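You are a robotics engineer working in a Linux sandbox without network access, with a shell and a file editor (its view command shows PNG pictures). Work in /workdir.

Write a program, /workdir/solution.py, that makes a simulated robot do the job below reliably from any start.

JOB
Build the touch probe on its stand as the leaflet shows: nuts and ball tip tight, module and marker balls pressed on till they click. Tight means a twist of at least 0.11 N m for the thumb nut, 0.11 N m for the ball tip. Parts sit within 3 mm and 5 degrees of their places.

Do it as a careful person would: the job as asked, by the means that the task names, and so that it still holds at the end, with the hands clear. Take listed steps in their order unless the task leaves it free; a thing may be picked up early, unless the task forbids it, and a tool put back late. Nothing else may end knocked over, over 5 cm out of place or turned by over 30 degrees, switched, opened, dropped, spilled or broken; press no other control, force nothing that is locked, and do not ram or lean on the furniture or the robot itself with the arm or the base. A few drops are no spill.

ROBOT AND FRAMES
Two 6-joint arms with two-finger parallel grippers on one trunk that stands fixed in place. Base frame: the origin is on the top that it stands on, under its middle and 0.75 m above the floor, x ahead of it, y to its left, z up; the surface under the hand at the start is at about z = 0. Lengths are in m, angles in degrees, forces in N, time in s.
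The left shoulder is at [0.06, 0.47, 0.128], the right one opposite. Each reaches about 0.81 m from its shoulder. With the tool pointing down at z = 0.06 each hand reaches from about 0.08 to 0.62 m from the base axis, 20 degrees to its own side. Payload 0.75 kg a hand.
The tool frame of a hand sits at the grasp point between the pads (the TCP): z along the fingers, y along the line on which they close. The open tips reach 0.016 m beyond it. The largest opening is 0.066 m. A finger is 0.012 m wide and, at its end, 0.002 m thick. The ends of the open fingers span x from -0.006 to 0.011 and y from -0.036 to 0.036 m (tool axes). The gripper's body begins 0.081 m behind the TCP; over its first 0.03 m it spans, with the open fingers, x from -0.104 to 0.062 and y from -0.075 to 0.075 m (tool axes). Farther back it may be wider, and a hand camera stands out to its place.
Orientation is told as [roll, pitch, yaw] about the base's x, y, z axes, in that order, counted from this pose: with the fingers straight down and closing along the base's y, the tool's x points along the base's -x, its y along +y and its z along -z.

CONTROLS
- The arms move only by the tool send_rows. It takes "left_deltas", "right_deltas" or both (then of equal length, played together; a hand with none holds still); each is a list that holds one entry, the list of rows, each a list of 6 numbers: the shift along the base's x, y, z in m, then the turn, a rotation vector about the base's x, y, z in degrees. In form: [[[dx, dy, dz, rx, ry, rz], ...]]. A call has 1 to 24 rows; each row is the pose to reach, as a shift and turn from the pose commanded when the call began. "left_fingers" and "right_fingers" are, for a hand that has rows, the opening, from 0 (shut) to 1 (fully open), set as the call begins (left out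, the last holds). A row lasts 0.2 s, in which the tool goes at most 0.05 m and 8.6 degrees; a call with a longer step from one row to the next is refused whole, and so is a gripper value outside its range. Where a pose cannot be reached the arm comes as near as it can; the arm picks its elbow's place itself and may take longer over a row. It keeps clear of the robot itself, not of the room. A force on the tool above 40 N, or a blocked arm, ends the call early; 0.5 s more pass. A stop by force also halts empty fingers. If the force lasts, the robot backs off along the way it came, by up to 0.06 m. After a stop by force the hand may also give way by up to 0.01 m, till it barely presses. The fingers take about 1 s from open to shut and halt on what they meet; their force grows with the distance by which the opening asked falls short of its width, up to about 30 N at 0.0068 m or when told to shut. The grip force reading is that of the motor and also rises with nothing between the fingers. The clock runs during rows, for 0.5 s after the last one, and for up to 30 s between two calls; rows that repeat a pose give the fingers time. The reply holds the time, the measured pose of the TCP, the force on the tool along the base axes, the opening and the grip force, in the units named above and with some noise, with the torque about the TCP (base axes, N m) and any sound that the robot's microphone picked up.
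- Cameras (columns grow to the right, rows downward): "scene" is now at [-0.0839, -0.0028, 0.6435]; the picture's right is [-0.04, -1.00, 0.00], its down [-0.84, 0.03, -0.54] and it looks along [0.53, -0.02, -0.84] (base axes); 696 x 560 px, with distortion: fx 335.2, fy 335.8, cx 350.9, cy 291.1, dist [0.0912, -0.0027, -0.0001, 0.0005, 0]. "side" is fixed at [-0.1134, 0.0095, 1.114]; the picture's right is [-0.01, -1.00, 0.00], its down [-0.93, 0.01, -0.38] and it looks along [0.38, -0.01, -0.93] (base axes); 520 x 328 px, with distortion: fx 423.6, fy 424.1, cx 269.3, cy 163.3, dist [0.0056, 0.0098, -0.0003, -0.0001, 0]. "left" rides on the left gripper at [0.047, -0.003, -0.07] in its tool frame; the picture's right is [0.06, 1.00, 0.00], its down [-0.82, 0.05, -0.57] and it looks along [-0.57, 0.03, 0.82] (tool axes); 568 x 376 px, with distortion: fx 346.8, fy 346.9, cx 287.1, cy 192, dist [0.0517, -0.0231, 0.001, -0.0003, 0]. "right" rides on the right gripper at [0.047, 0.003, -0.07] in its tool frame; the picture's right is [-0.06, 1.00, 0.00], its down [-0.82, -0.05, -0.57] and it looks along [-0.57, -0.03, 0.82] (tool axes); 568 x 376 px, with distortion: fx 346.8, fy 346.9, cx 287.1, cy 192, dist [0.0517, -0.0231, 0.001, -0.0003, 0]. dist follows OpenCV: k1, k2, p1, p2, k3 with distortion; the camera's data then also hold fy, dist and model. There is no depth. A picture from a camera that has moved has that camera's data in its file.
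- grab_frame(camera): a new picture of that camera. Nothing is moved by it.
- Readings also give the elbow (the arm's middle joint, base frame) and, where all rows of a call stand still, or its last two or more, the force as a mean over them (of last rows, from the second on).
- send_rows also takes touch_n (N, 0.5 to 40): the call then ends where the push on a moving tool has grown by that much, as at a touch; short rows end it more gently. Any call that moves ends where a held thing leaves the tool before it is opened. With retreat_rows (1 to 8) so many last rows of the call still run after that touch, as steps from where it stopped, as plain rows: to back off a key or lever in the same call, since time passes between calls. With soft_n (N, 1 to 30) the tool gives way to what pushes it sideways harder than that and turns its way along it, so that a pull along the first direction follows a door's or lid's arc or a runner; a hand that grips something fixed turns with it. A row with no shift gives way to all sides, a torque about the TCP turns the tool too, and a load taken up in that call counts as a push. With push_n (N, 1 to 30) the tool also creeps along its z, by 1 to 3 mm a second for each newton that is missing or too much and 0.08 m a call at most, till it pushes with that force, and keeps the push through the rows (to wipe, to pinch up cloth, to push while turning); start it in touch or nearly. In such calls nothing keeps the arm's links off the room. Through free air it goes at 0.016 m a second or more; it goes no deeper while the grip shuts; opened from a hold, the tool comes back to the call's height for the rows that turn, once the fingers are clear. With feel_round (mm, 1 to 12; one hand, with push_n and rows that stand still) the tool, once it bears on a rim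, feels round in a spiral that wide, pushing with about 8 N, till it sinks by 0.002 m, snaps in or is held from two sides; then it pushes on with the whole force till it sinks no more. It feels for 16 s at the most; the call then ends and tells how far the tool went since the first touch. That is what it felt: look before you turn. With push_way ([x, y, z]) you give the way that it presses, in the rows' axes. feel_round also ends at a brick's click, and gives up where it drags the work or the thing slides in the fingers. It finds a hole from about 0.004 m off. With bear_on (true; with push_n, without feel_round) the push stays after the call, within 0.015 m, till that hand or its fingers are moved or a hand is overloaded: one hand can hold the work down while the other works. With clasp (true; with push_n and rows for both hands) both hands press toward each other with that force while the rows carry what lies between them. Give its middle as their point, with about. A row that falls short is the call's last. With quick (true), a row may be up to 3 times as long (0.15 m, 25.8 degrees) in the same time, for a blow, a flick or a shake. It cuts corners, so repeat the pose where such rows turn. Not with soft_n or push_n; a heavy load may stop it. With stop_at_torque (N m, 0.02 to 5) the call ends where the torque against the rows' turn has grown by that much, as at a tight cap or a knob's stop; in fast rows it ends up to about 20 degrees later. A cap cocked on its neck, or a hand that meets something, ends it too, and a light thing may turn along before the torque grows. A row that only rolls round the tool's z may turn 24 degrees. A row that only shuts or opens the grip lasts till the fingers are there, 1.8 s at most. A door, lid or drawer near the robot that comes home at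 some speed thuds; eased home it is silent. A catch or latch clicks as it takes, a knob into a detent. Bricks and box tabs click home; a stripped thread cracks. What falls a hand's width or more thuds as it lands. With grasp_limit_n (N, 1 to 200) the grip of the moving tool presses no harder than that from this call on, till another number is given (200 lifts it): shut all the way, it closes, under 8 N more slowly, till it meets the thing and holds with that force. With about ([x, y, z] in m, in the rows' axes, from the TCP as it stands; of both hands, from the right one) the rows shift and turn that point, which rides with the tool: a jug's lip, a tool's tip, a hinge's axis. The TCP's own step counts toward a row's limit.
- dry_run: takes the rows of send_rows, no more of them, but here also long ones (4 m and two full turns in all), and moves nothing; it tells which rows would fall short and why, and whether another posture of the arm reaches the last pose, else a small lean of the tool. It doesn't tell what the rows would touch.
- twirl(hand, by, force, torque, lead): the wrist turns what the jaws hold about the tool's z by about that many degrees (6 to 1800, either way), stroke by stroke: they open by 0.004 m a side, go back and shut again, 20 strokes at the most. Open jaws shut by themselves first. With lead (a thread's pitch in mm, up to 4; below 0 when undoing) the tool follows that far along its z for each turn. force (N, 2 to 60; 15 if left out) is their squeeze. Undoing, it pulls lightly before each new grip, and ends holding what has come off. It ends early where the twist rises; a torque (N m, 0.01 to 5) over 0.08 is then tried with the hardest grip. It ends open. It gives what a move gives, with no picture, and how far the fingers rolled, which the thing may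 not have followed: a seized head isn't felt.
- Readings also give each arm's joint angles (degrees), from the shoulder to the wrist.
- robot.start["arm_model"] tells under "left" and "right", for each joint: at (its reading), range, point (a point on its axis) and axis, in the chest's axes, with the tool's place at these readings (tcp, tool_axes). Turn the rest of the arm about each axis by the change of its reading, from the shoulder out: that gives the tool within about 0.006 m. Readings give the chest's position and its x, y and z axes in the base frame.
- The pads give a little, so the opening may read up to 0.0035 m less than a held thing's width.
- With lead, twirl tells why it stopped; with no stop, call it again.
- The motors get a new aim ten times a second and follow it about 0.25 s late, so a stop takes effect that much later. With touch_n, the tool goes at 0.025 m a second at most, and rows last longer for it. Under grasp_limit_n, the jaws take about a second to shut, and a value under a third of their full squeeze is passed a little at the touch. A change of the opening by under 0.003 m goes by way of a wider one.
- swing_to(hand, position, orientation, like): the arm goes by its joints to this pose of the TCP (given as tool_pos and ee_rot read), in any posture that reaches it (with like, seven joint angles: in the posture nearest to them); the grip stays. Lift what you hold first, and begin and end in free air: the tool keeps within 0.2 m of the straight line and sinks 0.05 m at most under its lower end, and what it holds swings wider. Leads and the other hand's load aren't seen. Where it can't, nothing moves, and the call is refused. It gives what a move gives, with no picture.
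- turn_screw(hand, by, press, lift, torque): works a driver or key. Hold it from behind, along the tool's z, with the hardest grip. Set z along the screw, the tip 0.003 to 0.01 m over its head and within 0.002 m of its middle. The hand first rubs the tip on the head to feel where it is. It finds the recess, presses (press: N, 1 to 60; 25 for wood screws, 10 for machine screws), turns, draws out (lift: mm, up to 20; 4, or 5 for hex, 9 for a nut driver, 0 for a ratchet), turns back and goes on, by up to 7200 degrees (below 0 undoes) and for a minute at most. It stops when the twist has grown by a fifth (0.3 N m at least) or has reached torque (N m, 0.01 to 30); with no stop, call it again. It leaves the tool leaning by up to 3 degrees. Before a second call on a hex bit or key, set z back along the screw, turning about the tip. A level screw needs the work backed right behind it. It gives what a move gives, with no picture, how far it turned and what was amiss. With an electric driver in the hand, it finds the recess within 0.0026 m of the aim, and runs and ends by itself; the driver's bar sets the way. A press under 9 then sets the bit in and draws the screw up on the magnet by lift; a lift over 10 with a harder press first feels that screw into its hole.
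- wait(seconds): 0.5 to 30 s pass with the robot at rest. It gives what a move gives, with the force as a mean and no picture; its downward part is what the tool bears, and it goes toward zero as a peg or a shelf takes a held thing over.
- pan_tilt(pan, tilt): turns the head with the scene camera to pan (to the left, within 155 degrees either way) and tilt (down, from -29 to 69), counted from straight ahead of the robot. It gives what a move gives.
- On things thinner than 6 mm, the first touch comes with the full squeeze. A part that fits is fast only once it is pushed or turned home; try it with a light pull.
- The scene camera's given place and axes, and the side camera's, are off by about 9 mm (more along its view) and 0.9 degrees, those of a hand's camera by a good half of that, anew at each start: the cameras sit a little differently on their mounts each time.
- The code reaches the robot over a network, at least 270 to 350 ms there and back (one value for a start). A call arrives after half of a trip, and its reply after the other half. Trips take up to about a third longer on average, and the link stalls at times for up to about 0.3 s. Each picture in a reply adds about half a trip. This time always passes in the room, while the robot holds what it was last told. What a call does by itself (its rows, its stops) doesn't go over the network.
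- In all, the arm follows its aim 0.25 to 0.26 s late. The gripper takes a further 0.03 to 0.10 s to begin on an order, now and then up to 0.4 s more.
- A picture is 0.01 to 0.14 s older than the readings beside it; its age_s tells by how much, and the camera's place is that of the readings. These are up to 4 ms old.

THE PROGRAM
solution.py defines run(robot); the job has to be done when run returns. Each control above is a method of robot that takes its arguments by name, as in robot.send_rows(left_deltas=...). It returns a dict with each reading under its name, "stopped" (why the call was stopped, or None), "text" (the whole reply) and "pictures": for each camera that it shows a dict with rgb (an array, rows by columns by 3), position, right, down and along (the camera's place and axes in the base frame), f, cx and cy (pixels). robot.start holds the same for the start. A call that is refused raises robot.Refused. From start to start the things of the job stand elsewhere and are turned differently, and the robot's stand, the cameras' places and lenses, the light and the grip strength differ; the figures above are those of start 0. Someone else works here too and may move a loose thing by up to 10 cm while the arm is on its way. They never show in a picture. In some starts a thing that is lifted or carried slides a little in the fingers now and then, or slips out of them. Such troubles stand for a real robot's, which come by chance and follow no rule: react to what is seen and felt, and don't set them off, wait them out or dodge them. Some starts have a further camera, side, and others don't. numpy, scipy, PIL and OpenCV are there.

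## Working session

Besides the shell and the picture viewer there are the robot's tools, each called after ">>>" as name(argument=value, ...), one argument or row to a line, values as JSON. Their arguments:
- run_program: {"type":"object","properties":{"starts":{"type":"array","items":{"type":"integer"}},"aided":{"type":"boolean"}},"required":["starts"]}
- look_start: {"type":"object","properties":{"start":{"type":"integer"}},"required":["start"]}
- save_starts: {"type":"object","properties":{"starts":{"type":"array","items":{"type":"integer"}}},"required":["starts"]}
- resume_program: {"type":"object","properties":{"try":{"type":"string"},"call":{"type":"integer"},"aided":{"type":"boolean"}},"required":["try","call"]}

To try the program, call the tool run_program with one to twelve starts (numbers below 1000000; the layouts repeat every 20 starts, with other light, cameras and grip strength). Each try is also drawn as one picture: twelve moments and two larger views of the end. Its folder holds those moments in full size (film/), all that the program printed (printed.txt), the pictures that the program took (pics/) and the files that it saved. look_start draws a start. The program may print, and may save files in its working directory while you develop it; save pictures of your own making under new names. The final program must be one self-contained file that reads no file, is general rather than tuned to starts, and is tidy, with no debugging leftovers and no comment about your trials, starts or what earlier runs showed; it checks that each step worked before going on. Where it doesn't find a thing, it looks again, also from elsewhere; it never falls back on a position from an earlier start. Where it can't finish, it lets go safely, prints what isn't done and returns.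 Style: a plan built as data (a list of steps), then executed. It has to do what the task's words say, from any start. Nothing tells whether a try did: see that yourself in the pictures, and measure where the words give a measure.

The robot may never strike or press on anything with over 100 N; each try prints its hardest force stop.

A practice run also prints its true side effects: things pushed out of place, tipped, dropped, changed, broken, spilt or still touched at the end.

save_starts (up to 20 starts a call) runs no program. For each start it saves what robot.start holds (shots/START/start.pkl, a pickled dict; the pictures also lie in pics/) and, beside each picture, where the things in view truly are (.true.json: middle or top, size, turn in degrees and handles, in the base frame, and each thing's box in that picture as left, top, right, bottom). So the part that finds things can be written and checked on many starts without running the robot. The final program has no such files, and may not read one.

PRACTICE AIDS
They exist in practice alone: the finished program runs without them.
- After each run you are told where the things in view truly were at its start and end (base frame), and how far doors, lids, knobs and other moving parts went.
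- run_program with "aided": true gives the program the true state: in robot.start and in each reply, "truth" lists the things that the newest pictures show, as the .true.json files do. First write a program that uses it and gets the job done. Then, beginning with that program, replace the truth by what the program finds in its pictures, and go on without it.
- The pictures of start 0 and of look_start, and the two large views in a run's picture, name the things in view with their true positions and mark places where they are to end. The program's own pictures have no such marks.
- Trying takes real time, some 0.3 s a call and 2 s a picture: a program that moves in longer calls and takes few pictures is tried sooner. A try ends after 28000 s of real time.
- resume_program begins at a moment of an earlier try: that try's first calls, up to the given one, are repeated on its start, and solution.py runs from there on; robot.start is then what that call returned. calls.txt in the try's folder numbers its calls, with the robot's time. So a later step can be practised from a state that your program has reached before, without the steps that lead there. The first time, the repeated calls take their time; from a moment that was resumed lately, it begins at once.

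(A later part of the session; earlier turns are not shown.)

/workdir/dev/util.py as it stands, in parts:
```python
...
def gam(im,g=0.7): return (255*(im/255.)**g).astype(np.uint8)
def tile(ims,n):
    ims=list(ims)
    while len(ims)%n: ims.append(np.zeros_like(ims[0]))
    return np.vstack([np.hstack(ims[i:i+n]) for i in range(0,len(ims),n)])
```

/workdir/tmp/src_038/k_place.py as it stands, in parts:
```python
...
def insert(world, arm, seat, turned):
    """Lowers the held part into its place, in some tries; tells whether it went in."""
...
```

>>> run_program(
  starts=[240,243,245,248,251,255],
)

```text
start 240: the program ran to its end; ended at 2367 s after 1058 calls; force stops 0; side effects: none; picture: runs/038_start240/film.png
truly, at the start (base frame, m): sensor ring middle [0.361, 0.393, 0.014], turned 42.0 degrees; load cell middle [0.157, -0.05, 0.007], turned 175.0 degrees; load cell middle [0.304, -0.153, 0.007], turned -30.0 degrees; load cell middle [0.232, -0.383, 0.015], turned -109.0 degrees; tool plate middle [0.385, 0.216, 0.054], turned 26.0 degrees; spring bush middle [0.153, -0.199, 0.005], turned -177.0 degrees; spring bush middle [0.23, -0.341, 0.013], turned 76.0 degrees; spring bush middle [0.432, -0.162, 0.005], turned -141.0 degrees; probe stem middle [0.411, -0.445, 0.036], turned 119.0 degrees; marker star middle [0.191, 0.218, 0.015], turned 157.0 degrees; amplifier module middle [0.245, 0.436, 0.02], turned -174.0 degrees; thumb nut middle [0.441, -0.107, 0.008], turned 146.0 degrees; thumb nut middle [0.436, -0.225, 0.016], turned 170.0 degrees; thumb nut middle [0.262, -0.125, 0.008], turned 28.0 degrees; ball tip middle [0.261, -0.456, 0.032], turned 66.0 degrees; marker ball middle [0.199, -0.25, 0.02], turned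 104.0 degrees
truly, at the end (base frame, m): sensor ring middle [0.28, -0.001, 0.042], turned 30.0 degrees; load cell middle [0.297, -0.031, 0.05], turned -170.0 degrees; load cell middle [0.297, 0.029, 0.05], turned -135.0 degrees; load cell middle [0.246, -0.002, 0.05], turned -108.0 degrees; tool plate middle [0.28, 0.0, 0.103], turned 30.0 degrees; spring bush middle [0.316, 0.0, 0.069], turned -89.0 degrees; spring bush middle [0.262, -0.031, 0.069], turned 150.0 degrees; spring bush middle [0.262, 0.031, 0.069], turned -157.0 degrees; probe stem middle [0.28, 0.0, 0.103], turned 178.0 degrees; marker star middle [0.286, 0.01, 0.138], turned 149.0 degrees; thumb nut middle [0.262, -0.031, 0.081], turned -167.0 degrees; thumb nut middle [0.316, 0.0, 0.081], turned 18.0 degrees; thumb nut middle [0.262, 0.031, 0.081], turned -68.0 degrees; ball tip middle [0.28, 0.0, 0.162], turned 115.0 degrees; marker ball middle [0.23, 0.001, 0.15], turned 43.0 degrees; marker ball middle [0.305, 0.043, 0.15], turned -176.0 degrees

start 243: the program ran to its end; ended at 2131 s after 969 calls; force stops 0; side effects: none; picture: runs/038_start243/film.png
truly, at the start (base frame, m): sensor ring middle [0.331, 0.467, 0.011], turned -5.0 degrees; load cell middle [0.474, -0.144, 0.007], turned 123.0 degrees; load cell middle [0.229, -0.261, 0.007], turned 5.0 degrees; load cell middle [0.531, -0.271, 0.007], turned 50.0 degrees; tool plate middle [0.339, 0.232, 0.054], turned -114.0 degrees; spring bush middle [0.226, 0.004, 0.005], turned 20.0 degrees; spring bush middle [0.562, -0.439, 0.005], turned 177.0 degrees; spring bush middle [0.499, -0.467, 0.013], turned -38.0 degrees; probe stem middle [0.481, -0.365, 0.036], turned 54.0 degrees; marker star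 middle [0.211, 0.149, 0.011], turned 67.0 degrees; amplifier module middle [0.315, 0.054, 0.012], turned -116.0 degrees; thumb nut middle [0.252, -0.458, 0.016], turned -165.0 degrees; thumb nut middle [0.328, -0.177, 0.008], turned 64.0 degrees; thumb nut middle [0.383, -0.345, 0.016], turned -73.0 degrees; ball tip middle [0.361, -0.479, 0.032], turned 177.0 degrees; marker ball middle [0.456, -0.004, 0.012], turned -73.0 degrees
truly, at the end (base frame, m): sensor ring middle [0.33, -0.05, 0.042], turned 150.0 degrees; load cell middle [0.296, -0.05, 0.05], turned 80.0 degrees; load cell middle [0.348, -0.079, 0.05], turned 50.0 degrees; load cell middle [0.348, -0.02, 0.05], turned -11.0 degrees; tool plate middle [0.33, -0.05, 0.103], turned -90.0 degrees; spring bush middle [0.366, -0.05, 0.069], turned 126.0 degrees; spring bush middle [0.312, -0.081, 0.069], turned 145.0 degrees; spring bush middle [0.312, -0.019, 0.069], turned -118.0 degrees; probe stem middle [0.33, -0.05, 0.103], turned 96.0 degrees; marker star middle [0.336, -0.041, 0.138], turned 150.0 degrees; amplifier module middle [0.33, -0.05, 0.042], turned -90.0 degrees; thumb nut middle [0.312, -0.019, 0.081], turned 162.0 degrees; thumb nut middle [0.366, -0.05, 0.081], turned 63.0 degrees; thumb nut middle [0.312, -0.081, 0.081], turned 17.0 degrees; ball tip middle [0.331, -0.051, 0.162], turned 66.0 degrees; marker ball middle [0.356, -0.094, 0.15], turned -80.0 degrees

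start 245: the program ran to its end; ended at 2738 s after 1209 calls; force stops 0; side effects: none; picture: runs/038_start245/film.png
truly, at the start (base frame, m): sensor ring middle [0.317, 0.445, 0.014], turned 158.0 degrees; load cell middle [0.175, -0.041, 0.007], turned -60.0 degrees; load cell middle [0.396, -0.092, 0.007], turned -158.0 degrees; load cell middle [0.188, -0.427, 0.007], turned -71.0 degrees; tool plate middle [0.398, 0.218, 0.052], turned -113.0 degrees; spring bush middle [0.172, -0.18, 0.005], turned -109.0 degrees; spring bush middle [0.181, -0.23, 0.005], turned 164.0 degrees; spring bush middle [0.177, -0.316, 0.005], turned 169.0 degrees; probe stem middle [0.354, -0.069, 0.028], turned -23.0 degrees; marker star middle [0.203, 0.224, 0.015], turned -33.0 degrees; amplifier module middle [0.236, 0.346, 0.02], turned 80.0 degrees; thumb nut middle [0.497, -0.263, 0.008], turned 111.0 degrees; thumb nut middle [0.297, -0.217, 0.016], turned -175.0 degrees; thumb nut middle [0.395, -0.256, 0.016], turned 103.0 degrees; ball tip middle [0.42, -0.107, 0.01], turned -180.0 degrees; marker ball middle [0.213, -0.374, 0.02], turned -94.0 degrees
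truly, at the end (base frame, m): sensor ring middle [0.28, 0.051, 0.042], turned 30.0 degrees; load cell middle [0.246, 0.051, 0.05], turned -90.0 degrees; load cell middle [0.298, 0.08, 0.05], turned -157.0 degrees; load cell middle [0.297, 0.022, 0.05], turned -143.0 degrees; tool plate middle [0.281, 0.05, 0.103], turned -90.0 degrees; spring bush middle [0.317, 0.05, 0.069], turned 175.0 degrees; spring bush middle [0.263, 0.081, 0.069], turned -76.0 degrees; spring bush middle [0.262, 0.019, 0.069], turned 121.0 degrees; probe stem middle [0.281, 0.05, 0.103], turned -9.0 degrees; marker star middle [0.27, 0.05, 0.138], turned -90.0 degrees; amplifier module middle [0.28, 0.05, 0.042], turned 90.0 degrees; thumb nut middle [0.262, 0.019, 0.081], turned -123.0 degrees; thumb nut middle [0.262, 0.081, 0.081], turned -137.0 degrees; thumb nut middle [0.316, 0.05, 0.081], turned -1.0 degrees; ball tip middle [0.281, 0.05, 0.162], turned -64.0 degrees; marker ball middle [0.307, 0.093, 0.15], turned -27.0 degrees

start 248: the program ran to its end; ended at 2573 s after 1122 calls; force stops 0; side effects: none; picture: runs/038_start248/film.png
truly, at the start (base frame, m): sensor ring middle [0.228, 0.467, 0.012], turned 18.0 degrees; load cell middle [0.527, 0.12, 0.007], turned -35.0 degrees; load cell middle [0.493, -0.105, 0.007], turned 139.0 degrees; load cell middle [0.244, -0.181, 0.015], turned -116.0 degrees; tool plate middle [0.417, 0.495, 0.054], turned 162.0 degrees; spring bush middle [0.309, 0.16, 0.005], turned -163.0 degrees; spring bush middle [0.487, 0.066, 0.005], turned -170.0 degrees; spring bush middle [0.547, -0.46, 0.005], turned 12.0 degrees; probe stem middle [0.208, -0.126, 0.028], turned 66.0 degrees; marker star middle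 [0.465, 0.235, 0.014], turned -82.0 degrees; amplifier module middle [0.323, 0.31, 0.021], turned -37.0 degrees; thumb nut middle [0.475, 0.013, 0.008], turned -44.0 degrees; thumb nut middle [0.357, -0.193, 0.016], turned 138.0 degrees; thumb nut middle [0.44, -0.385, 0.016], turned -167.0 degrees; ball tip middle [0.508, -0.346, 0.032], turned 167.0 degrees; marker ball middle [0.465, -0.328, 0.02], turned 119.0 degrees
truly, at the end (base frame, m): sensor ring middle [0.33, 0.051, 0.042], turned 150.0 degrees; load cell middle [0.297, 0.051, 0.05], turned 70.0 degrees; load cell middle [0.348, 0.081, 0.05], turned -116.0 degrees; load cell middle [0.348, 0.022, 0.05], turned 139.0 degrees; tool plate middle [0.33, 0.05, 0.103], turned 150.0 degrees; spring bush middle [0.312, 0.019, 0.069], turned -64.0 degrees; spring bush middle [0.366, 0.05, 0.069], turned -99.0 degrees; spring bush middle [0.312, 0.082, 0.069], turned -63.0 degrees; probe stem middle [0.33, 0.05, 0.103], turned 83.0 degrees; marker star middle [0.336, 0.04, 0.138], turned 29.0 degrees; amplifier module middle [0.33, 0.05, 0.042], turned -89.0 degrees; thumb nut middle [0.366, 0.05, 0.081], turned 37.0 degrees; thumb nut middle [0.312, 0.019, 0.081], turned -136.0 degrees; thumb nut middle [0.312, 0.081, 0.081], turned -44.0 degrees; ball tip middle [0.33, 0.05, 0.162], turned 110.0 degrees; marker ball middle [0.355, 0.093, 0.15], turned 33.0 degrees

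start 251: the program ran to its end; ended at 2292 s after 1016 calls; force stops 0; side effects: none; picture: runs/038_start251/film.png
truly, at the start (base frame, m): sensor ring middle [0.224, 0.379, 0.012], turned -103.0 degrees; load cell middle [0.346, -0.161, 0.007], turned -142.0 degrees; load cell middle [0.27, -0.326, 0.015], turned -175.0 degrees; load cell middle [0.493, -0.093, 0.007], turned 107.0 degrees; tool plate middle [0.457, 0.441, 0.052], turned 29.0 degrees; spring bush middle [0.514, -0.277, 0.013], turned -15.0 degrees; spring bush middle [0.447, -0.195, 0.005], turned 120.0 degrees; spring bush middle [0.294, -0.459, 0.013], turned 34.0 degrees; probe stem middle [0.431, -0.485, 0.036], turned 88.0 degrees; marker star middle [0.187, 0.206, 0.01], turned -61.0 degrees; amplifier module middle [0.308, 0.1, 0.012], turned 157.0 degrees; thumb nut middle [0.511, -0.458, 0.016], turned -1.0 degrees; thumb nut middle [0.331, -0.436, 0.016], turned -94.0 degrees; thumb nut middle [0.533, -0.315, 0.01], turned -92.0 degrees; ball tip middle [0.205, -0.417, 0.024], turned 145.0 degrees; marker ball middle [0.397, -0.417, 0.02], turned 148.0 degrees
truly, at the end (base frame, m): sensor ring middle [0.33, -0.051, 0.042], turned 30.0 degrees; load cell middle [0.296, -0.051, 0.05], turned -97.0 degrees; load cell middle [0.347, -0.08, 0.05], turned -161.0 degrees; load cell middle [0.347, -0.021, 0.05], turned -135.0 degrees; tool plate middle [0.33, -0.049, 0.103], turned 30.0 degrees; spring bush middle [0.312, -0.018, 0.069], turned -77.0 degrees; spring bush middle [0.366, -0.05, 0.069], turned -134.0 degrees; spring bush middle [0.312, -0.081, 0.069], turned 32.0 degrees; probe stem middle [0.33, -0.05, 0.103], turned 148.0 degrees; marker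 star middle [0.336, -0.06, 0.138], turned 30.0 degrees; amplifier module middle [0.33, -0.05, 0.042], turned 90.0 degrees; thumb nut middle [0.366, -0.05, 0.081], turned 17.0 degrees; thumb nut middle [0.312, -0.019, 0.081], turned -31.0 degrees; thumb nut middle [0.312, -0.081, 0.081], turned 36.0 degrees; ball tip middle [0.331, -0.049, 0.162], turned 158.0 degrees; marker ball middle [0.356, -0.006, 0.15], turned 118.0 degrees

start 255: the program ran to its end; ended at 2568 s after 1128 calls; force stops 0; side effects: none; picture: runs/038_start255/film.png
truly, at the start (base frame, m): sensor ring middle [0.324, 0.416, 0.014], turned 1.0 degrees; load cell middle [0.326, -0.231, 0.01], turned -2.0 degrees; load cell middle [0.456, -0.103, 0.007], turned 45.0 degrees; load cell middle [0.273, -0.334, 0.015], turned 34.0 degrees; tool plate middle [0.48, -0.008, 0.046], turned -157.0 degrees; spring bush middle [0.39, -0.526, 0.008], turned -4.0 degrees; spring bush middle [0.524, -0.31, 0.005], turned -141.0 degrees; spring bush middle [0.396, -0.235, 0.005], turned -68.0 degrees; probe stem middle [0.25, -0.447, 0.036], turned -165.0 degrees; marker star middle [0.362, 0.226, 0.015], turned 26.0 degrees; amplifier module middle [0.209, 0.34, 0.01], turned 114.0 degrees; thumb nut middle [0.568, -0.345, 0.008], turned -178.0 degrees; thumb nut middle [0.295, -0.172, 0.008], turned 139.0 degrees; thumb nut middle [0.204, -0.32, 0.008], turned 147.0 degrees; ball tip middle [0.451, -0.496, 0.032], turned -108.0 degrees; marker ball middle [0.443, -0.321, 0.02], turned 112.0 degrees
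truly, at the end (base frame, m): sensor ring middle [0.33, -0.05, 0.042], turned 151.0 degrees; load cell middle [0.347, -0.079, 0.05], turned -110.0 degrees; load cell middle [0.346, -0.02, 0.05], turned -59.0 degrees; tool plate middle [0.33, -0.05, 0.103], turned -90.0 degrees; spring bush middle [0.312, -0.081, 0.069], turned -159.0 degrees; spring bush middle [0.366, -0.05, 0.069], turned 23.0 degrees; spring bush middle [0.312, -0.019, 0.069], turned 157.0 degrees; probe stem middle [0.331, -0.049, 0.103], turned 16.0 degrees; marker star middle [0.319, -0.05, 0.138], turned -91.0 degrees; amplifier module middle [0.33, -0.05, 0.042], turned 91.0 degrees; thumb nut middle [0.312, -0.019, 0.082], turned 76.0 degrees; thumb nut middle [0.366, -0.05, 0.081], turned 127.0 degrees; thumb nut middle [0.312, -0.081, 0.081], turned -92.0 degrees; ball tip middle [0.331, -0.05, 0.162], turned 161.0 degrees; marker ball middle [0.356, -0.007, 0.15], turned 74.0 degrees; marker ball middle [0.281, -0.049, 0.151], turned -102.0 degrees
```

```bash
cd /workdir; ls runs/038_start240 runs/038_start240/film; cat runs/038_*/printed.txt; head -5 runs/038_start240/calls.txt | cut -c1-400; grep -n "torque" runs/038_start240/calls.txt | tail -5 | cut -c1-600; grep -c -i "snap" runs/038_*/calls.txt; cat dev/tight.py
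```

```text
runs/038_start240:
calls.txt
film
film.png
pics
printed.txt
solution.py

runs/038_start240/film:
00_0s.png
01_51s.png
02_126s.png
03_206s.png
04_348s.png
05_537s.png
06_828s.png
07_1023s.png
08_1264s.png
09_1556s.png
10_2104s.png
11_2367s.png
1 0.9 s swing_to
2 4.3 s send_rows
3 5.3 s swing_to
4 8.0 s send_rows
5 8.3 s grab_frame
runs/038_start240/calls.txt:0
runs/038_start243/calls.txt:0
runs/038_start245/calls.txt:0
runs/038_start248/calls.txt:0
runs/038_start251/calls.txt:0
runs/038_start255/calls.txt:0
"""full-grip strokes: python dev/tight.py RUNPREFIX"""
import pickle,glob,sys,re,numpy as np
for run in sorted(glob.glob('/workdir/runs/'+sys.argv[1]+'*')):
    d=pickle.load(open(run+'/data.pkl','rb')); last={}; out=[]
    for l in d['log']:
        if l['what']=='note' and l['text'].startswith('====') and ('nut' in l['text'] or 'tip' in l['text']): out.append('\n  '+l['text'][10:].replace('build_in','').replace('thumb ','').replace('ball ',''))
        if l['what']=='note' and l['text'].startswith('seated') and out and 'tr' in l['text']: out.append('['+l['text'].split()[1]+' yaw'+l['text'].rstrip(')').split()[-1]+']') if ':' in out[-1] else 0
        if l['what']=='call' and l['name']!='grab_frame':
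            r,k=l['r'],l['k']; s=k.get('hand') or ('left' if 'left_deltas' in k else 'right'); roll=r[s+'_joint angles'][-1]
            if 'stop_at_torque' in k and (len(k[s+'_deltas'][0])>9 or r['stopped']):
                st=r['stopped']; out.append(f"{l['n']}:{roll-last[s]:.0f}d M{r[s+'_moment'][2]}"+(f" STOP{re.findall('row (.*?) ',st)[:1]}{'' if 'torque grew' in st else st[20:70]}" if st else ''))
                if st and '-v' in sys.argv: print(st, r['text'][:600])
            last[s]=roll
    print(run[-11:],re.sub(r'(\n  [^\n:]*)+(\n  [^\n]*:)',r'\2',' '.join(out)))
```

View /workdir/runs/038_start255/film.png

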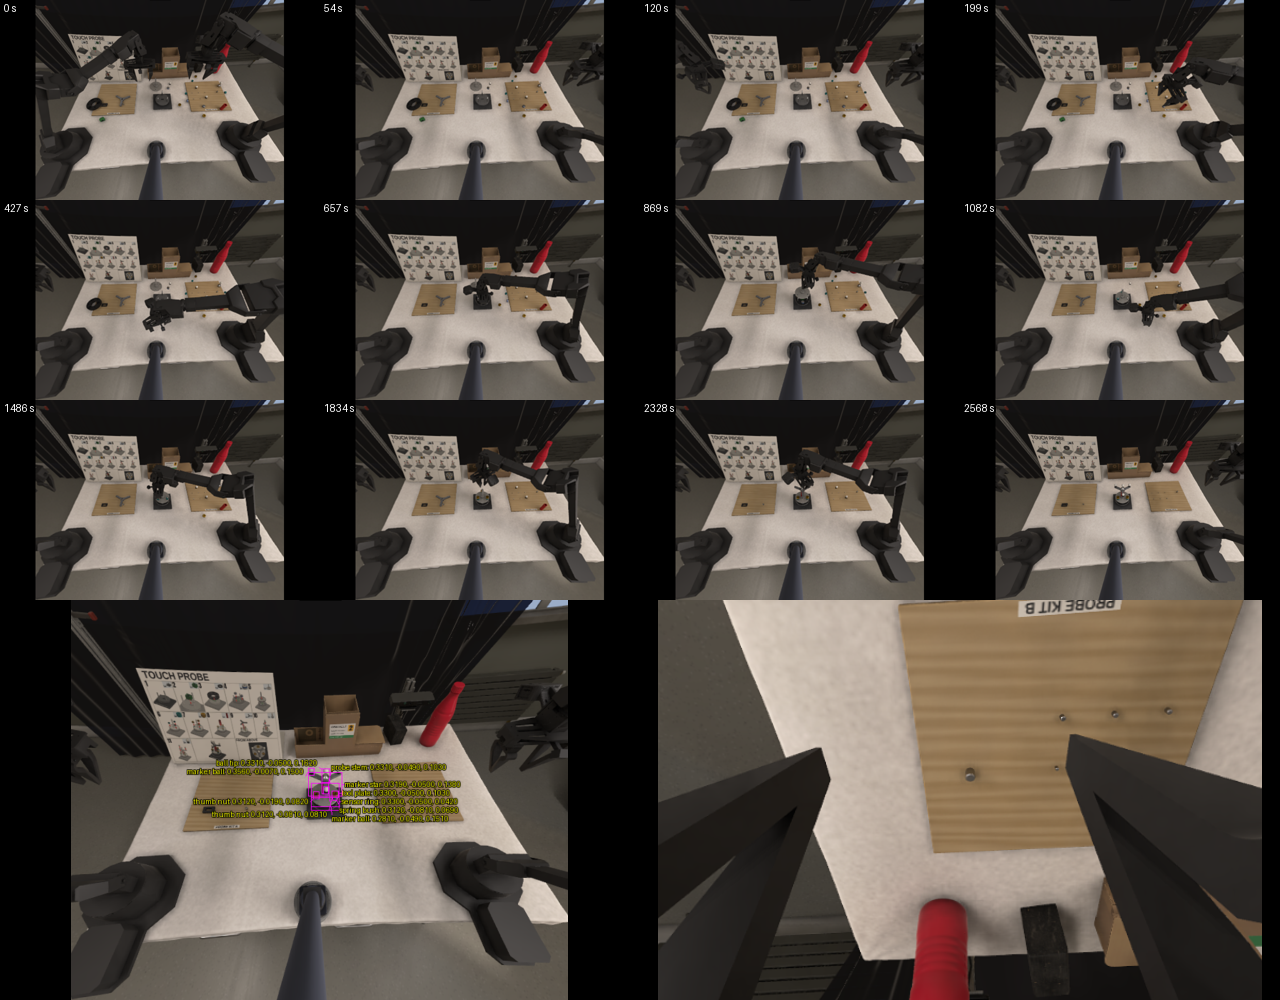

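```bash
cd /workdir && ls runs/038_start240/pics | tail -8; cat > tmp/t123.py <<'EOF'
import sys,glob,cv2,numpy as np; sys.path.insert(0,'dev')
from util import gam,tile
ims=[]
for run in sorted(glob.glob(f'runs/{sys.argv[1]}*')):
    fs=[f for f in sorted(glob.glob(run+'/pics/*.png'),key=lambda f:int(f.split('/')[-1].split('_')[0])) if 'left' in f or 'right' in f]
    for f in fs[-3:]:
        im=cv2.resize(gam(cv2.imread(f),.8),None,fx=.72,fy=.72,interpolation=cv2.INTER_AREA); cv2.putText(im,run[-3:]+' '+f.split('/')[-1][:-4],(3,14),0,.5,(0,255,255),1,cv2.LINE_AA); ims.append(im)
cv2.imwrite('tmp/a.png',tile(ims,3))
EOF
python tmp/t123.py 038
```

```text
973_right.json
973_right.png
981_right.json
981_right.png
989_right.json
989_right.png
992_right.json
992_right.png
```

View /workdir/tmp/a.png

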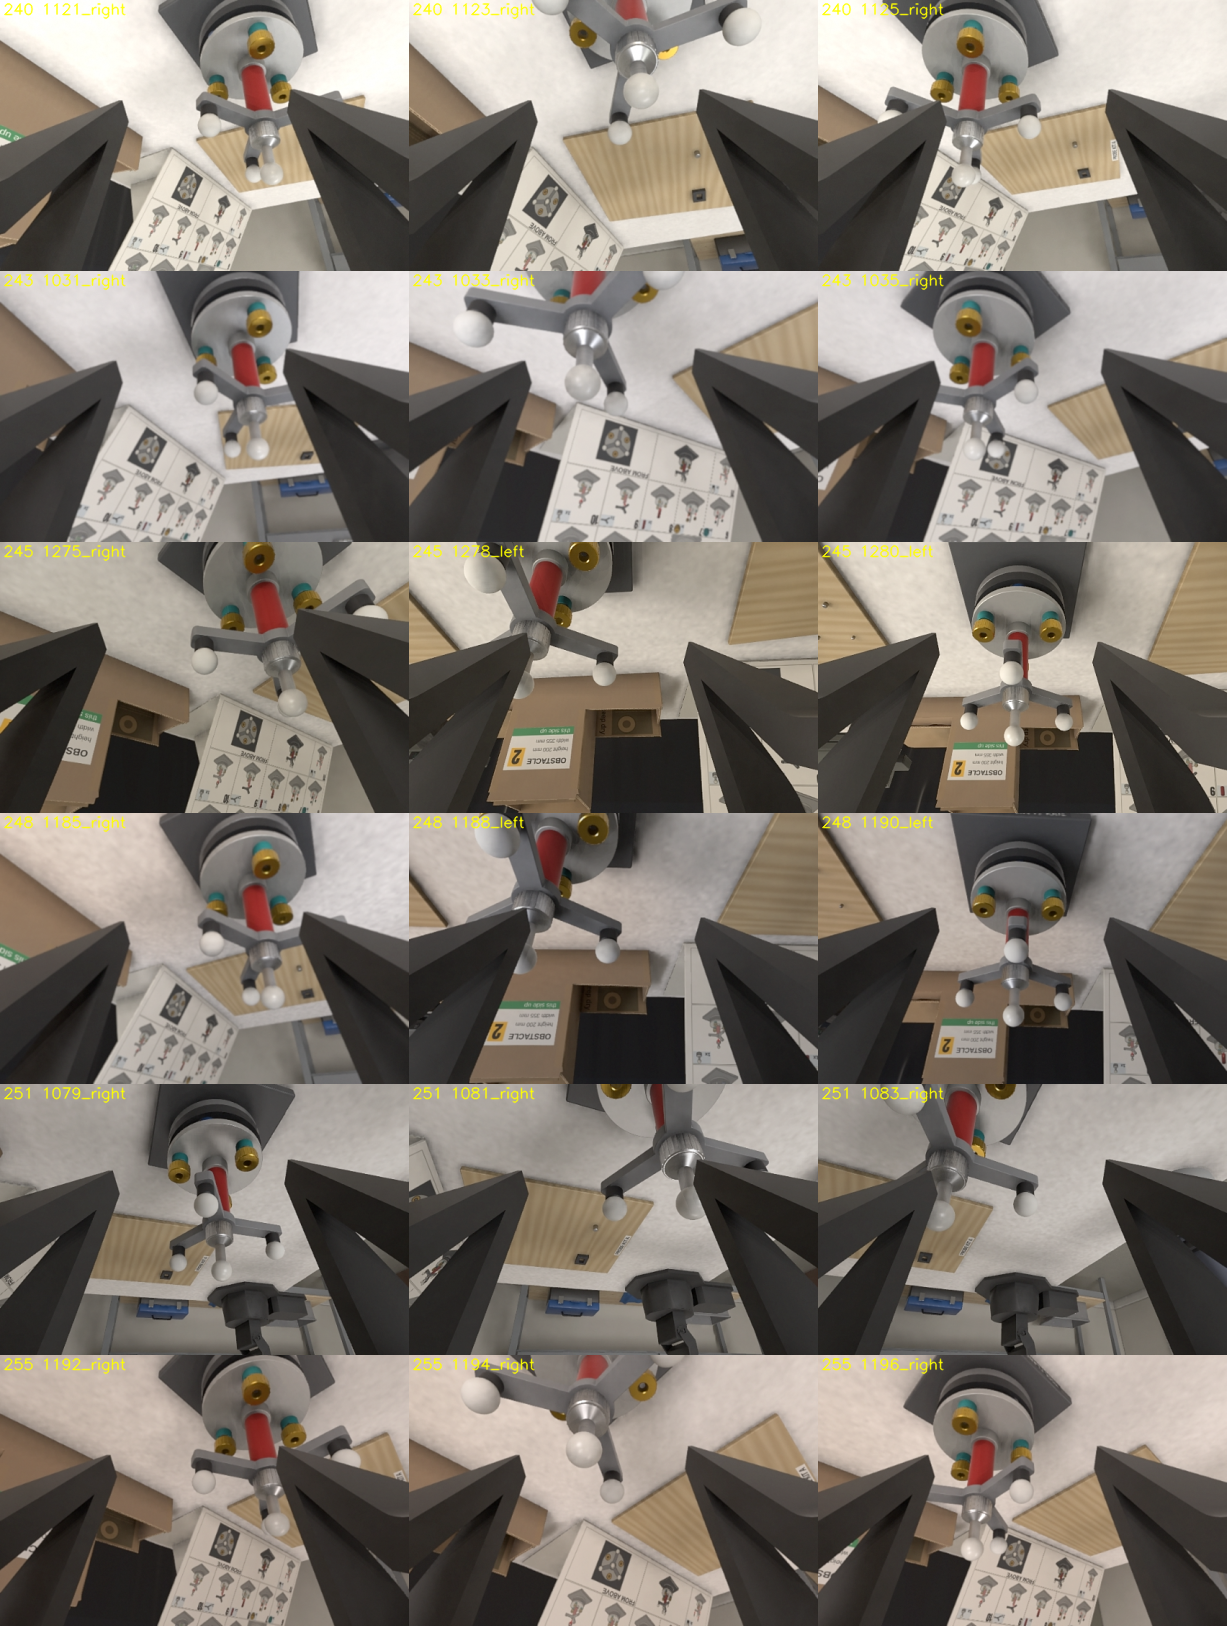

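```bash
cd /workdir; cmp solution.py runs/038_start240/solution.py && echo same
```

```text
same
```

>>> run_program(
  starts=[261,264,270,273,276,277],
)

```text
start 261: the program ran to its end; ended at 2570 s after 1152 calls; force stops 0; side effects: none; picture: runs/039_start261/film.png
truly, at the start (base frame, m): sensor ring middle [0.452, 0.464, 0.012], turned 99.0 degrees; load cell middle [0.207, -0.245, 0.007], turned 116.0 degrees; load cell middle [0.514, -0.171, 0.007], turned 102.0 degrees; load cell middle [0.434, -0.408, 0.015], turned 78.0 degrees; tool plate middle [0.332, 0.167, 0.054], turned -150.0 degrees; spring bush middle [0.289, 0.055, 0.005], turned -85.0 degrees; spring bush middle [0.421, -0.192, 0.005], turned -159.0 degrees; spring bush middle [0.212, -0.434, 0.005], turned -84.0 degrees; probe stem middle [0.197, -0.524, 0.01], turned 121.0 degrees; marker star middle [0.236, 0.336, 0.015], turned 161.0 degrees; amplifier module middle [0.335, 0.054, 0.012], turned -28.0 degrees; thumb nut middle [0.398, -0.503, 0.016], turned 144.0 degrees; thumb nut middle [0.234, -0.072, 0.008], turned 23.0 degrees; thumb nut middle [0.34, -0.556, 0.008], turned -149.0 degrees; ball tip middle [0.589, -0.337, 0.024], turned 88.0 degrees; marker ball middle [0.261, -0.416, 0.02], turned -149.0 degrees
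truly, at the end (base frame, m): sensor ring middle [0.33, -0.05, 0.042], turned -90.0 degrees; load cell middle [0.347, -0.079, 0.05], turned 119.0 degrees; load cell middle [0.347, -0.02, 0.05], turned -152.0 degrees; load cell middle [0.296, -0.051, 0.05], turned 170.0 degrees; tool plate middle [0.331, -0.05, 0.103], turned -90.0 degrees; spring bush middle [0.312, -0.019, 0.069], turned -89.0 degrees; spring bush middle [0.312, -0.081, 0.069], turned -147.0 degrees; spring bush middle [0.366, -0.05, 0.069], turned -162.0 degrees; probe stem middle [0.331, -0.05, 0.103], turned 118.0 degrees; marker star middle [0.319, -0.05, 0.138], turned -91.0 degrees; amplifier module middle [0.33, -0.05, 0.042], turned -89.0 degrees; thumb nut middle [0.312, -0.019, 0.082], turned 133.0 degrees; thumb nut middle [0.366, -0.05, 0.081], turned -39.0 degrees; thumb nut middle [0.312, -0.081, 0.081], turned -32.0 degrees; ball tip middle [0.331, -0.05, 0.162], turned 83.0 degrees; marker ball middle [0.356, -0.007, 0.151], turned 31.0 degrees

start 264: the program ran to its end; ended at 2339 s after 1047 calls; force stops 0; side effects: none; picture: runs/039_start264/film.png
truly, at the start (base frame, m): sensor ring middle [0.417, 0.459, 0.011], turned -163.0 degrees; load cell middle [0.48, -0.024, 0.007], turned 141.0 degrees; load cell middle [0.414, -0.405, 0.015], turned -45.0 degrees; load cell middle [0.573, -0.345, 0.007], turned 84.0 degrees; tool plate middle [0.392, 0.182, 0.054], turned 78.0 degrees; spring bush middle [0.335, -0.391, 0.013], turned -151.0 degrees; spring bush middle [0.456, -0.433, 0.013], turned -18.0 degrees; spring bush middle [0.555, -0.406, 0.005], turned 20.0 degrees; probe stem middle [0.374, -0.569, 0.028], turned 98.0 degrees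; marker star middle [0.242, 0.156, 0.016], turned 69.0 degrees; amplifier module middle [0.414, 0.088, 0.012], turned 9.0 degrees; thumb nut middle [0.466, -0.154, 0.008], turned -138.0 degrees; thumb nut middle [0.451, -0.529, 0.01], turned 0.0 degrees; thumb nut middle [0.244, -0.23, 0.008], turned -172.0 degrees; ball tip middle [0.385, -0.289, 0.032], turned 91.0 degrees; marker ball middle [0.515, -0.094, 0.012], turned 107.0 degrees
truly, at the end (base frame, m): sensor ring middle [0.33, -0.051, 0.042], turned 31.0 degrees; load cell middle [0.296, -0.052, 0.05], turned 66.0 degrees; load cell middle [0.347, -0.08, 0.05], turned 16.0 degrees; load cell middle [0.346, -0.022, 0.05], turned 100.0 degrees; tool plate middle [0.329, -0.05, 0.103], turned 31.0 degrees; spring bush middle [0.311, -0.019, 0.069], turned 100.0 degrees; spring bush middle [0.365, -0.05, 0.069], turned 127.0 degrees; spring bush middle [0.312, -0.081, 0.069], turned 80.0 degrees; probe stem middle [0.33, -0.05, 0.103], turned -159.0 degrees; marker star middle [0.335, -0.06, 0.138], turned 30.0 degrees; amplifier module middle [0.329, -0.051, 0.042], turned -89.0 degrees; thumb nut middle [0.311, -0.02, 0.081], turned -78.0 degrees; thumb nut middle [0.312, -0.082, 0.081], turned 159.0 degrees; thumb nut middle [0.365, -0.05, 0.081], turned 158.0 degrees; ball tip middle [0.33, -0.05, 0.162], turned -31.0 degrees; marker ball middle [0.355, -0.007, 0.15], turned 93.0 degrees

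start 270: the program ran to its end; ended at 2672 s after 1142 calls; force stops 0; side effects: none; picture: runs/039_start270/film.png
truly, at the start (base frame, m): sensor ring middle [0.436, 0.272, 0.014], turned -76.0 degrees; load cell middle [0.492, -0.584, 0.007], turned 23.0 degrees; load cell middle [0.436, -0.087, 0.007], turned -173.0 degrees; load cell middle [0.381, -0.511, 0.015], turned -64.0 degrees; tool plate middle [0.445, 0.13, 0.054], turned -107.0 degrees; spring bush middle [0.406, -0.232, 0.005], turned 143.0 degrees; spring bush middle [0.527, -0.018, 0.005], turned 165.0 degrees; spring bush middle [0.491, -0.323, 0.013], turned -94.0 degrees; probe stem middle [0.291, -0.449, 0.036], turned 143.0 degrees; marker star middle [0.258, 0.19, 0.015], turned 9.0 degrees; amplifier module middle [0.241, 0.281, 0.014], turned 48.0 degrees; thumb nut middle [0.485, -0.506, 0.016], turned -22.0 degrees; thumb nut middle [0.465, -0.031, 0.008], turned 70.0 degrees; thumb nut middle [0.258, -0.27, 0.016], turned -63.0 degrees; ball tip middle [0.274, -0.5, 0.032], turned 146.0 degrees; marker ball middle [0.202, -0.287, 0.012], turned -113.0 degrees
truly, at the end (base frame, m): sensor ring middle [0.329, -0.05, 0.042], turned -90.0 degrees; load cell middle [0.296, -0.05, 0.05], turned 128.0 degrees; load cell middle [0.346, -0.02, 0.05], turned 82.0 degrees; load cell middle [0.346, -0.079, 0.05], turned -3.0 degrees; tool plate middle [0.33, -0.05, 0.103], turned 150.0 degrees; spring bush middle [0.312, -0.019, 0.069], turned 4.0 degrees; spring bush middle [0.312, -0.081, 0.069], turned -57.0 degrees; spring bush middle [0.366, -0.05, 0.069], turned 55.0 degrees; probe stem middle [0.331, -0.051, 0.103], turned -67.0 degrees; marker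 star middle [0.336, -0.041, 0.138], turned 149.0 degrees; amplifier module middle [0.33, -0.051, 0.042], turned 90.0 degrees; thumb nut middle [0.312, -0.081, 0.081], turned 132.0 degrees; thumb nut middle [0.366, -0.05, 0.081], turned 1.0 degrees; thumb nut middle [0.312, -0.019, 0.082], turned 174.0 degrees; ball tip middle [0.331, -0.051, 0.162], turned 16.0 degrees; marker ball middle [0.281, -0.05, 0.151], turned -99.0 degrees

start 273: the program ran to its end; ended at 2661 s after 1174 calls; force stops 0; side effects: none; picture: runs/039_start273/film.png
truly, at the start (base frame, m): sensor ring middle [0.345, 0.466, 0.014], turned -92.0 degrees; load cell middle [0.395, -0.331, 0.015], turned -2.0 degrees; load cell middle [0.514, -0.24, 0.007], turned 15.0 degrees; load cell middle [0.335, -0.089, 0.007], turned -176.0 degrees; tool plate middle [0.302, 0.189, 0.046], turned 72.0 degrees; spring bush middle [0.208, -0.463, 0.005], turned 82.0 degrees; spring bush middle [0.433, -0.191, 0.013], turned 175.0 degrees; spring bush middle [0.343, -0.332, 0.013], turned -107.0 degrees; probe stem middle [0.403, -0.378, 0.036], turned 58.0 degrees; marker star middle [0.154, 0.322, 0.011], turned 174.0 degrees; amplifier module middle [0.216, 0.488, 0.02], turned 9.0 degrees; thumb nut middle [0.492, -0.311, 0.008], turned -171.0 degrees; thumb nut middle [0.444, 0.101, 0.008], turned -105.0 degrees; thumb nut middle [0.374, -0.133, 0.01], turned 2.0 degrees; ball tip middle [0.484, -0.159, 0.024], turned 96.0 degrees; marker ball middle [0.155, -0.17, 0.012], turned -50.0 degrees
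truly, at the end (base frame, m): sensor ring middle [0.282, 0.048, 0.042], turned 149.0 degrees; load cell middle [0.248, 0.049, 0.05], turned -3.0 degrees; load cell middle [0.3, 0.077, 0.05], turned -136.0 degrees; load cell middle [0.299, 0.019, 0.05], turned -131.0 degrees; tool plate middle [0.282, 0.049, 0.103], turned 28.0 degrees; spring bush middle [0.318, 0.048, 0.069], turned 28.0 degrees; spring bush middle [0.264, 0.08, 0.069], turned -37.0 degrees; spring bush middle [0.263, 0.018, 0.069], turned -107.0 degrees; probe stem middle [0.283, 0.049, 0.103], turned 173.0 degrees; marker star middle [0.288, 0.039, 0.138], turned 28.0 degrees; amplifier module middle [0.282, 0.048, 0.042], turned -91.0 degrees; thumb nut middle [0.318, 0.047, 0.081], turned 12.0 degrees; thumb nut middle [0.264, 0.08, 0.081], turned -127.0 degrees; thumb nut middle [0.263, 0.018, 0.081], turned 52.0 degrees; ball tip middle [0.282, 0.049, 0.162], turned 3.0 degrees; marker ball middle [0.232, 0.051, 0.15], turned 24.0 degrees

start 276: the program ran to its end; ended at 2660 s after 1170 calls; force stops 0; side effects: none; picture: runs/039_start276/film.png
truly, at the start (base frame, m): sensor ring middle [0.443, 0.481, 0.014], turned -85.0 degrees; load cell middle [0.51, -0.079, 0.007], turned -161.0 degrees; load cell middle [0.48, -0.308, 0.015], turned -74.0 degrees; load cell middle [0.425, -0.134, 0.01], turned -100.0 degrees; tool plate middle [0.228, 0.471, 0.054], turned -50.0 degrees; spring bush middle [0.475, -0.252, 0.013], turned -24.0 degrees; spring bush middle [0.214, 0.058, 0.005], turned 30.0 degrees; spring bush middle [0.506, -0.168, 0.013], turned -7.0 degrees; probe stem middle [0.441, -0.455, 0.028], turned -100.0 degrees; marker star middle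 [0.401, 0.239, 0.015], turned -110.0 degrees; amplifier module middle [0.308, 0.181, 0.012], turned 10.0 degrees; thumb nut middle [0.58, -0.241, 0.008], turned -158.0 degrees; thumb nut middle [0.453, 0.047, 0.008], turned 27.0 degrees; thumb nut middle [0.326, -0.166, 0.016], turned -72.0 degrees; ball tip middle [0.202, -0.099, 0.024], turned -161.0 degrees; marker ball middle [0.499, -0.03, 0.012], turned 75.0 degrees
truly, at the end (base frame, m): sensor ring middle [0.33, 0.049, 0.042], turned -91.0 degrees; load cell middle [0.296, 0.05, 0.05], turned -100.0 degrees; load cell middle [0.347, 0.078, 0.05], turned 60.0 degrees; load cell middle [0.347, 0.02, 0.05], turned -71.0 degrees; tool plate middle [0.331, 0.049, 0.103], turned -90.0 degrees; spring bush middle [0.367, 0.049, 0.069], turned -29.0 degrees; spring bush middle [0.313, 0.081, 0.069], turned 42.0 degrees; spring bush middle [0.313, 0.019, 0.069], turned 20.0 degrees; probe stem middle [0.332, 0.049, 0.103], turned 21.0 degrees; marker star middle [0.337, 0.059, 0.138], turned 149.0 degrees; amplifier module middle [0.331, 0.05, 0.042], turned -89.0 degrees; thumb nut middle [0.312, 0.018, 0.081], turned -78.0 degrees; thumb nut middle [0.313, 0.081, 0.081], turned 174.0 degrees; thumb nut middle [0.367, 0.049, 0.081], turned -159.0 degrees; ball tip middle [0.331, 0.049, 0.162], turned 86.0 degrees; marker ball middle [0.357, 0.092, 0.15], turned -55.0 degrees

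start 277: the program ran to its end; ended at 2352 s after 1036 calls; force stops 0; side effects: none; picture: runs/039_start277/film.png
truly, at the start (base frame, m): sensor ring middle [0.365, 0.46, 0.011], turned 178.0 degrees; load cell middle [0.342, -0.508, 0.015], turned 103.0 degrees; load cell middle [0.508, 0.001, 0.007], turned 87.0 degrees; load cell middle [0.384, -0.322, 0.015], turned -77.0 degrees; tool plate middle [0.252, 0.292, 0.054], turned 166.0 degrees; spring bush middle [0.32, -0.336, 0.013], turned -23.0 degrees; spring bush middle [0.377, -0.423, 0.013], turned 103.0 degrees; spring bush middle [0.487, -0.427, 0.013], turned 115.0 degrees; probe stem middle [0.247, -0.262, 0.036], turned 169.0 degrees; marker star middle [0.348, 0.08, 0.007], turned -179.0 degrees; amplifier module middle [0.236, 0.411, 0.02], turned -167.0 degrees; thumb nut middle [0.277, -0.495, 0.016], turned 131.0 degrees; thumb nut middle [0.22, -0.442, 0.008], turned -88.0 degrees; thumb nut middle [0.411, -0.525, 0.009], turned 88.0 degrees; ball tip middle [0.449, -0.292, 0.032], turned 112.0 degrees; marker ball middle [0.525, -0.077, 0.012], turned 143.0 degrees
truly, at the end (base frame, m): sensor ring middle [0.331, -0.05, 0.042], turned 150.0 degrees; load cell middle [0.347, -0.079, 0.05], turned -160.0 degrees; load cell middle [0.348, -0.02, 0.05], turned 162.0 degrees; load cell middle [0.296, -0.049, 0.05], turned 27.0 degrees; tool plate middle [0.33, -0.05, 0.103], turned -90.0 degrees; spring bush middle [0.366, -0.05, 0.069], turned 108.0 degrees; spring bush middle [0.312, -0.081, 0.069], turned 149.0 degrees; spring bush middle [0.313, -0.019, 0.069], turned 51.0 degrees; probe stem middle [0.33, -0.049, 0.103], turned 153.0 degrees; marker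 star middle [0.337, -0.04, 0.138], turned 150.0 degrees; amplifier module middle [0.33, -0.05, 0.042], turned -89.0 degrees; thumb nut middle [0.312, -0.081, 0.081], turned -79.0 degrees; thumb nut middle [0.366, -0.05, 0.081], turned 136.0 degrees; thumb nut middle [0.312, -0.019, 0.081], turned 85.0 degrees; ball tip middle [0.33, -0.05, 0.162], turned -50.0 degrees; marker ball middle [0.356, -0.007, 0.15], turned -96.0 degrees
```

```bash
cd /workdir; wc -c runs/039_*/printed.txt; python tmp/t123.py 039; cat runs/039_start261/pics/$(ls runs/039_start261/pics | grep json | tail -1) | head -c 600; for d in runs/038_* runs/039_*; do echo $d $(ls $d/pics | grep -c "scene.png") $(ls $d/pics | grep -c "png"); done
```

```text
0 runs/039_start261/printed.txt
0 runs/039_start264/printed.txt
0 runs/039_start270/printed.txt
0 runs/039_start273/printed.txt
0 runs/039_start276/printed.txt
0 runs/039_start277/printed.txt
0 total
{"position": [0.1412, -0.2697, 0.1959], "right": [-0.9789, 0.202, 0.0289], "down": [0.1786, 0.7799, 0.6], "along": [0.0986, 0.5925, -0.7996], "f": 346.8, "cx": 287.1, "cy": 192.0, "fy": 346.9, "dist": [0.0517, -0.0231, 0.001, -0.0003, 0], "model": "radial", "age_s": 0.103}runs/038_start240 5 204
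runs/038_start243 5 186
runs/038_start245 9 265
runs/038_start248 5 216
runs/038_start251 5 196
runs/038_start255 6 224
runs/039_start261 10 259
runs/039_start264 5 203
runs/039_start270 5 225
runs/039_start273 5 233
runs/039_start276 9 241
runs/039_start277 6 206
```

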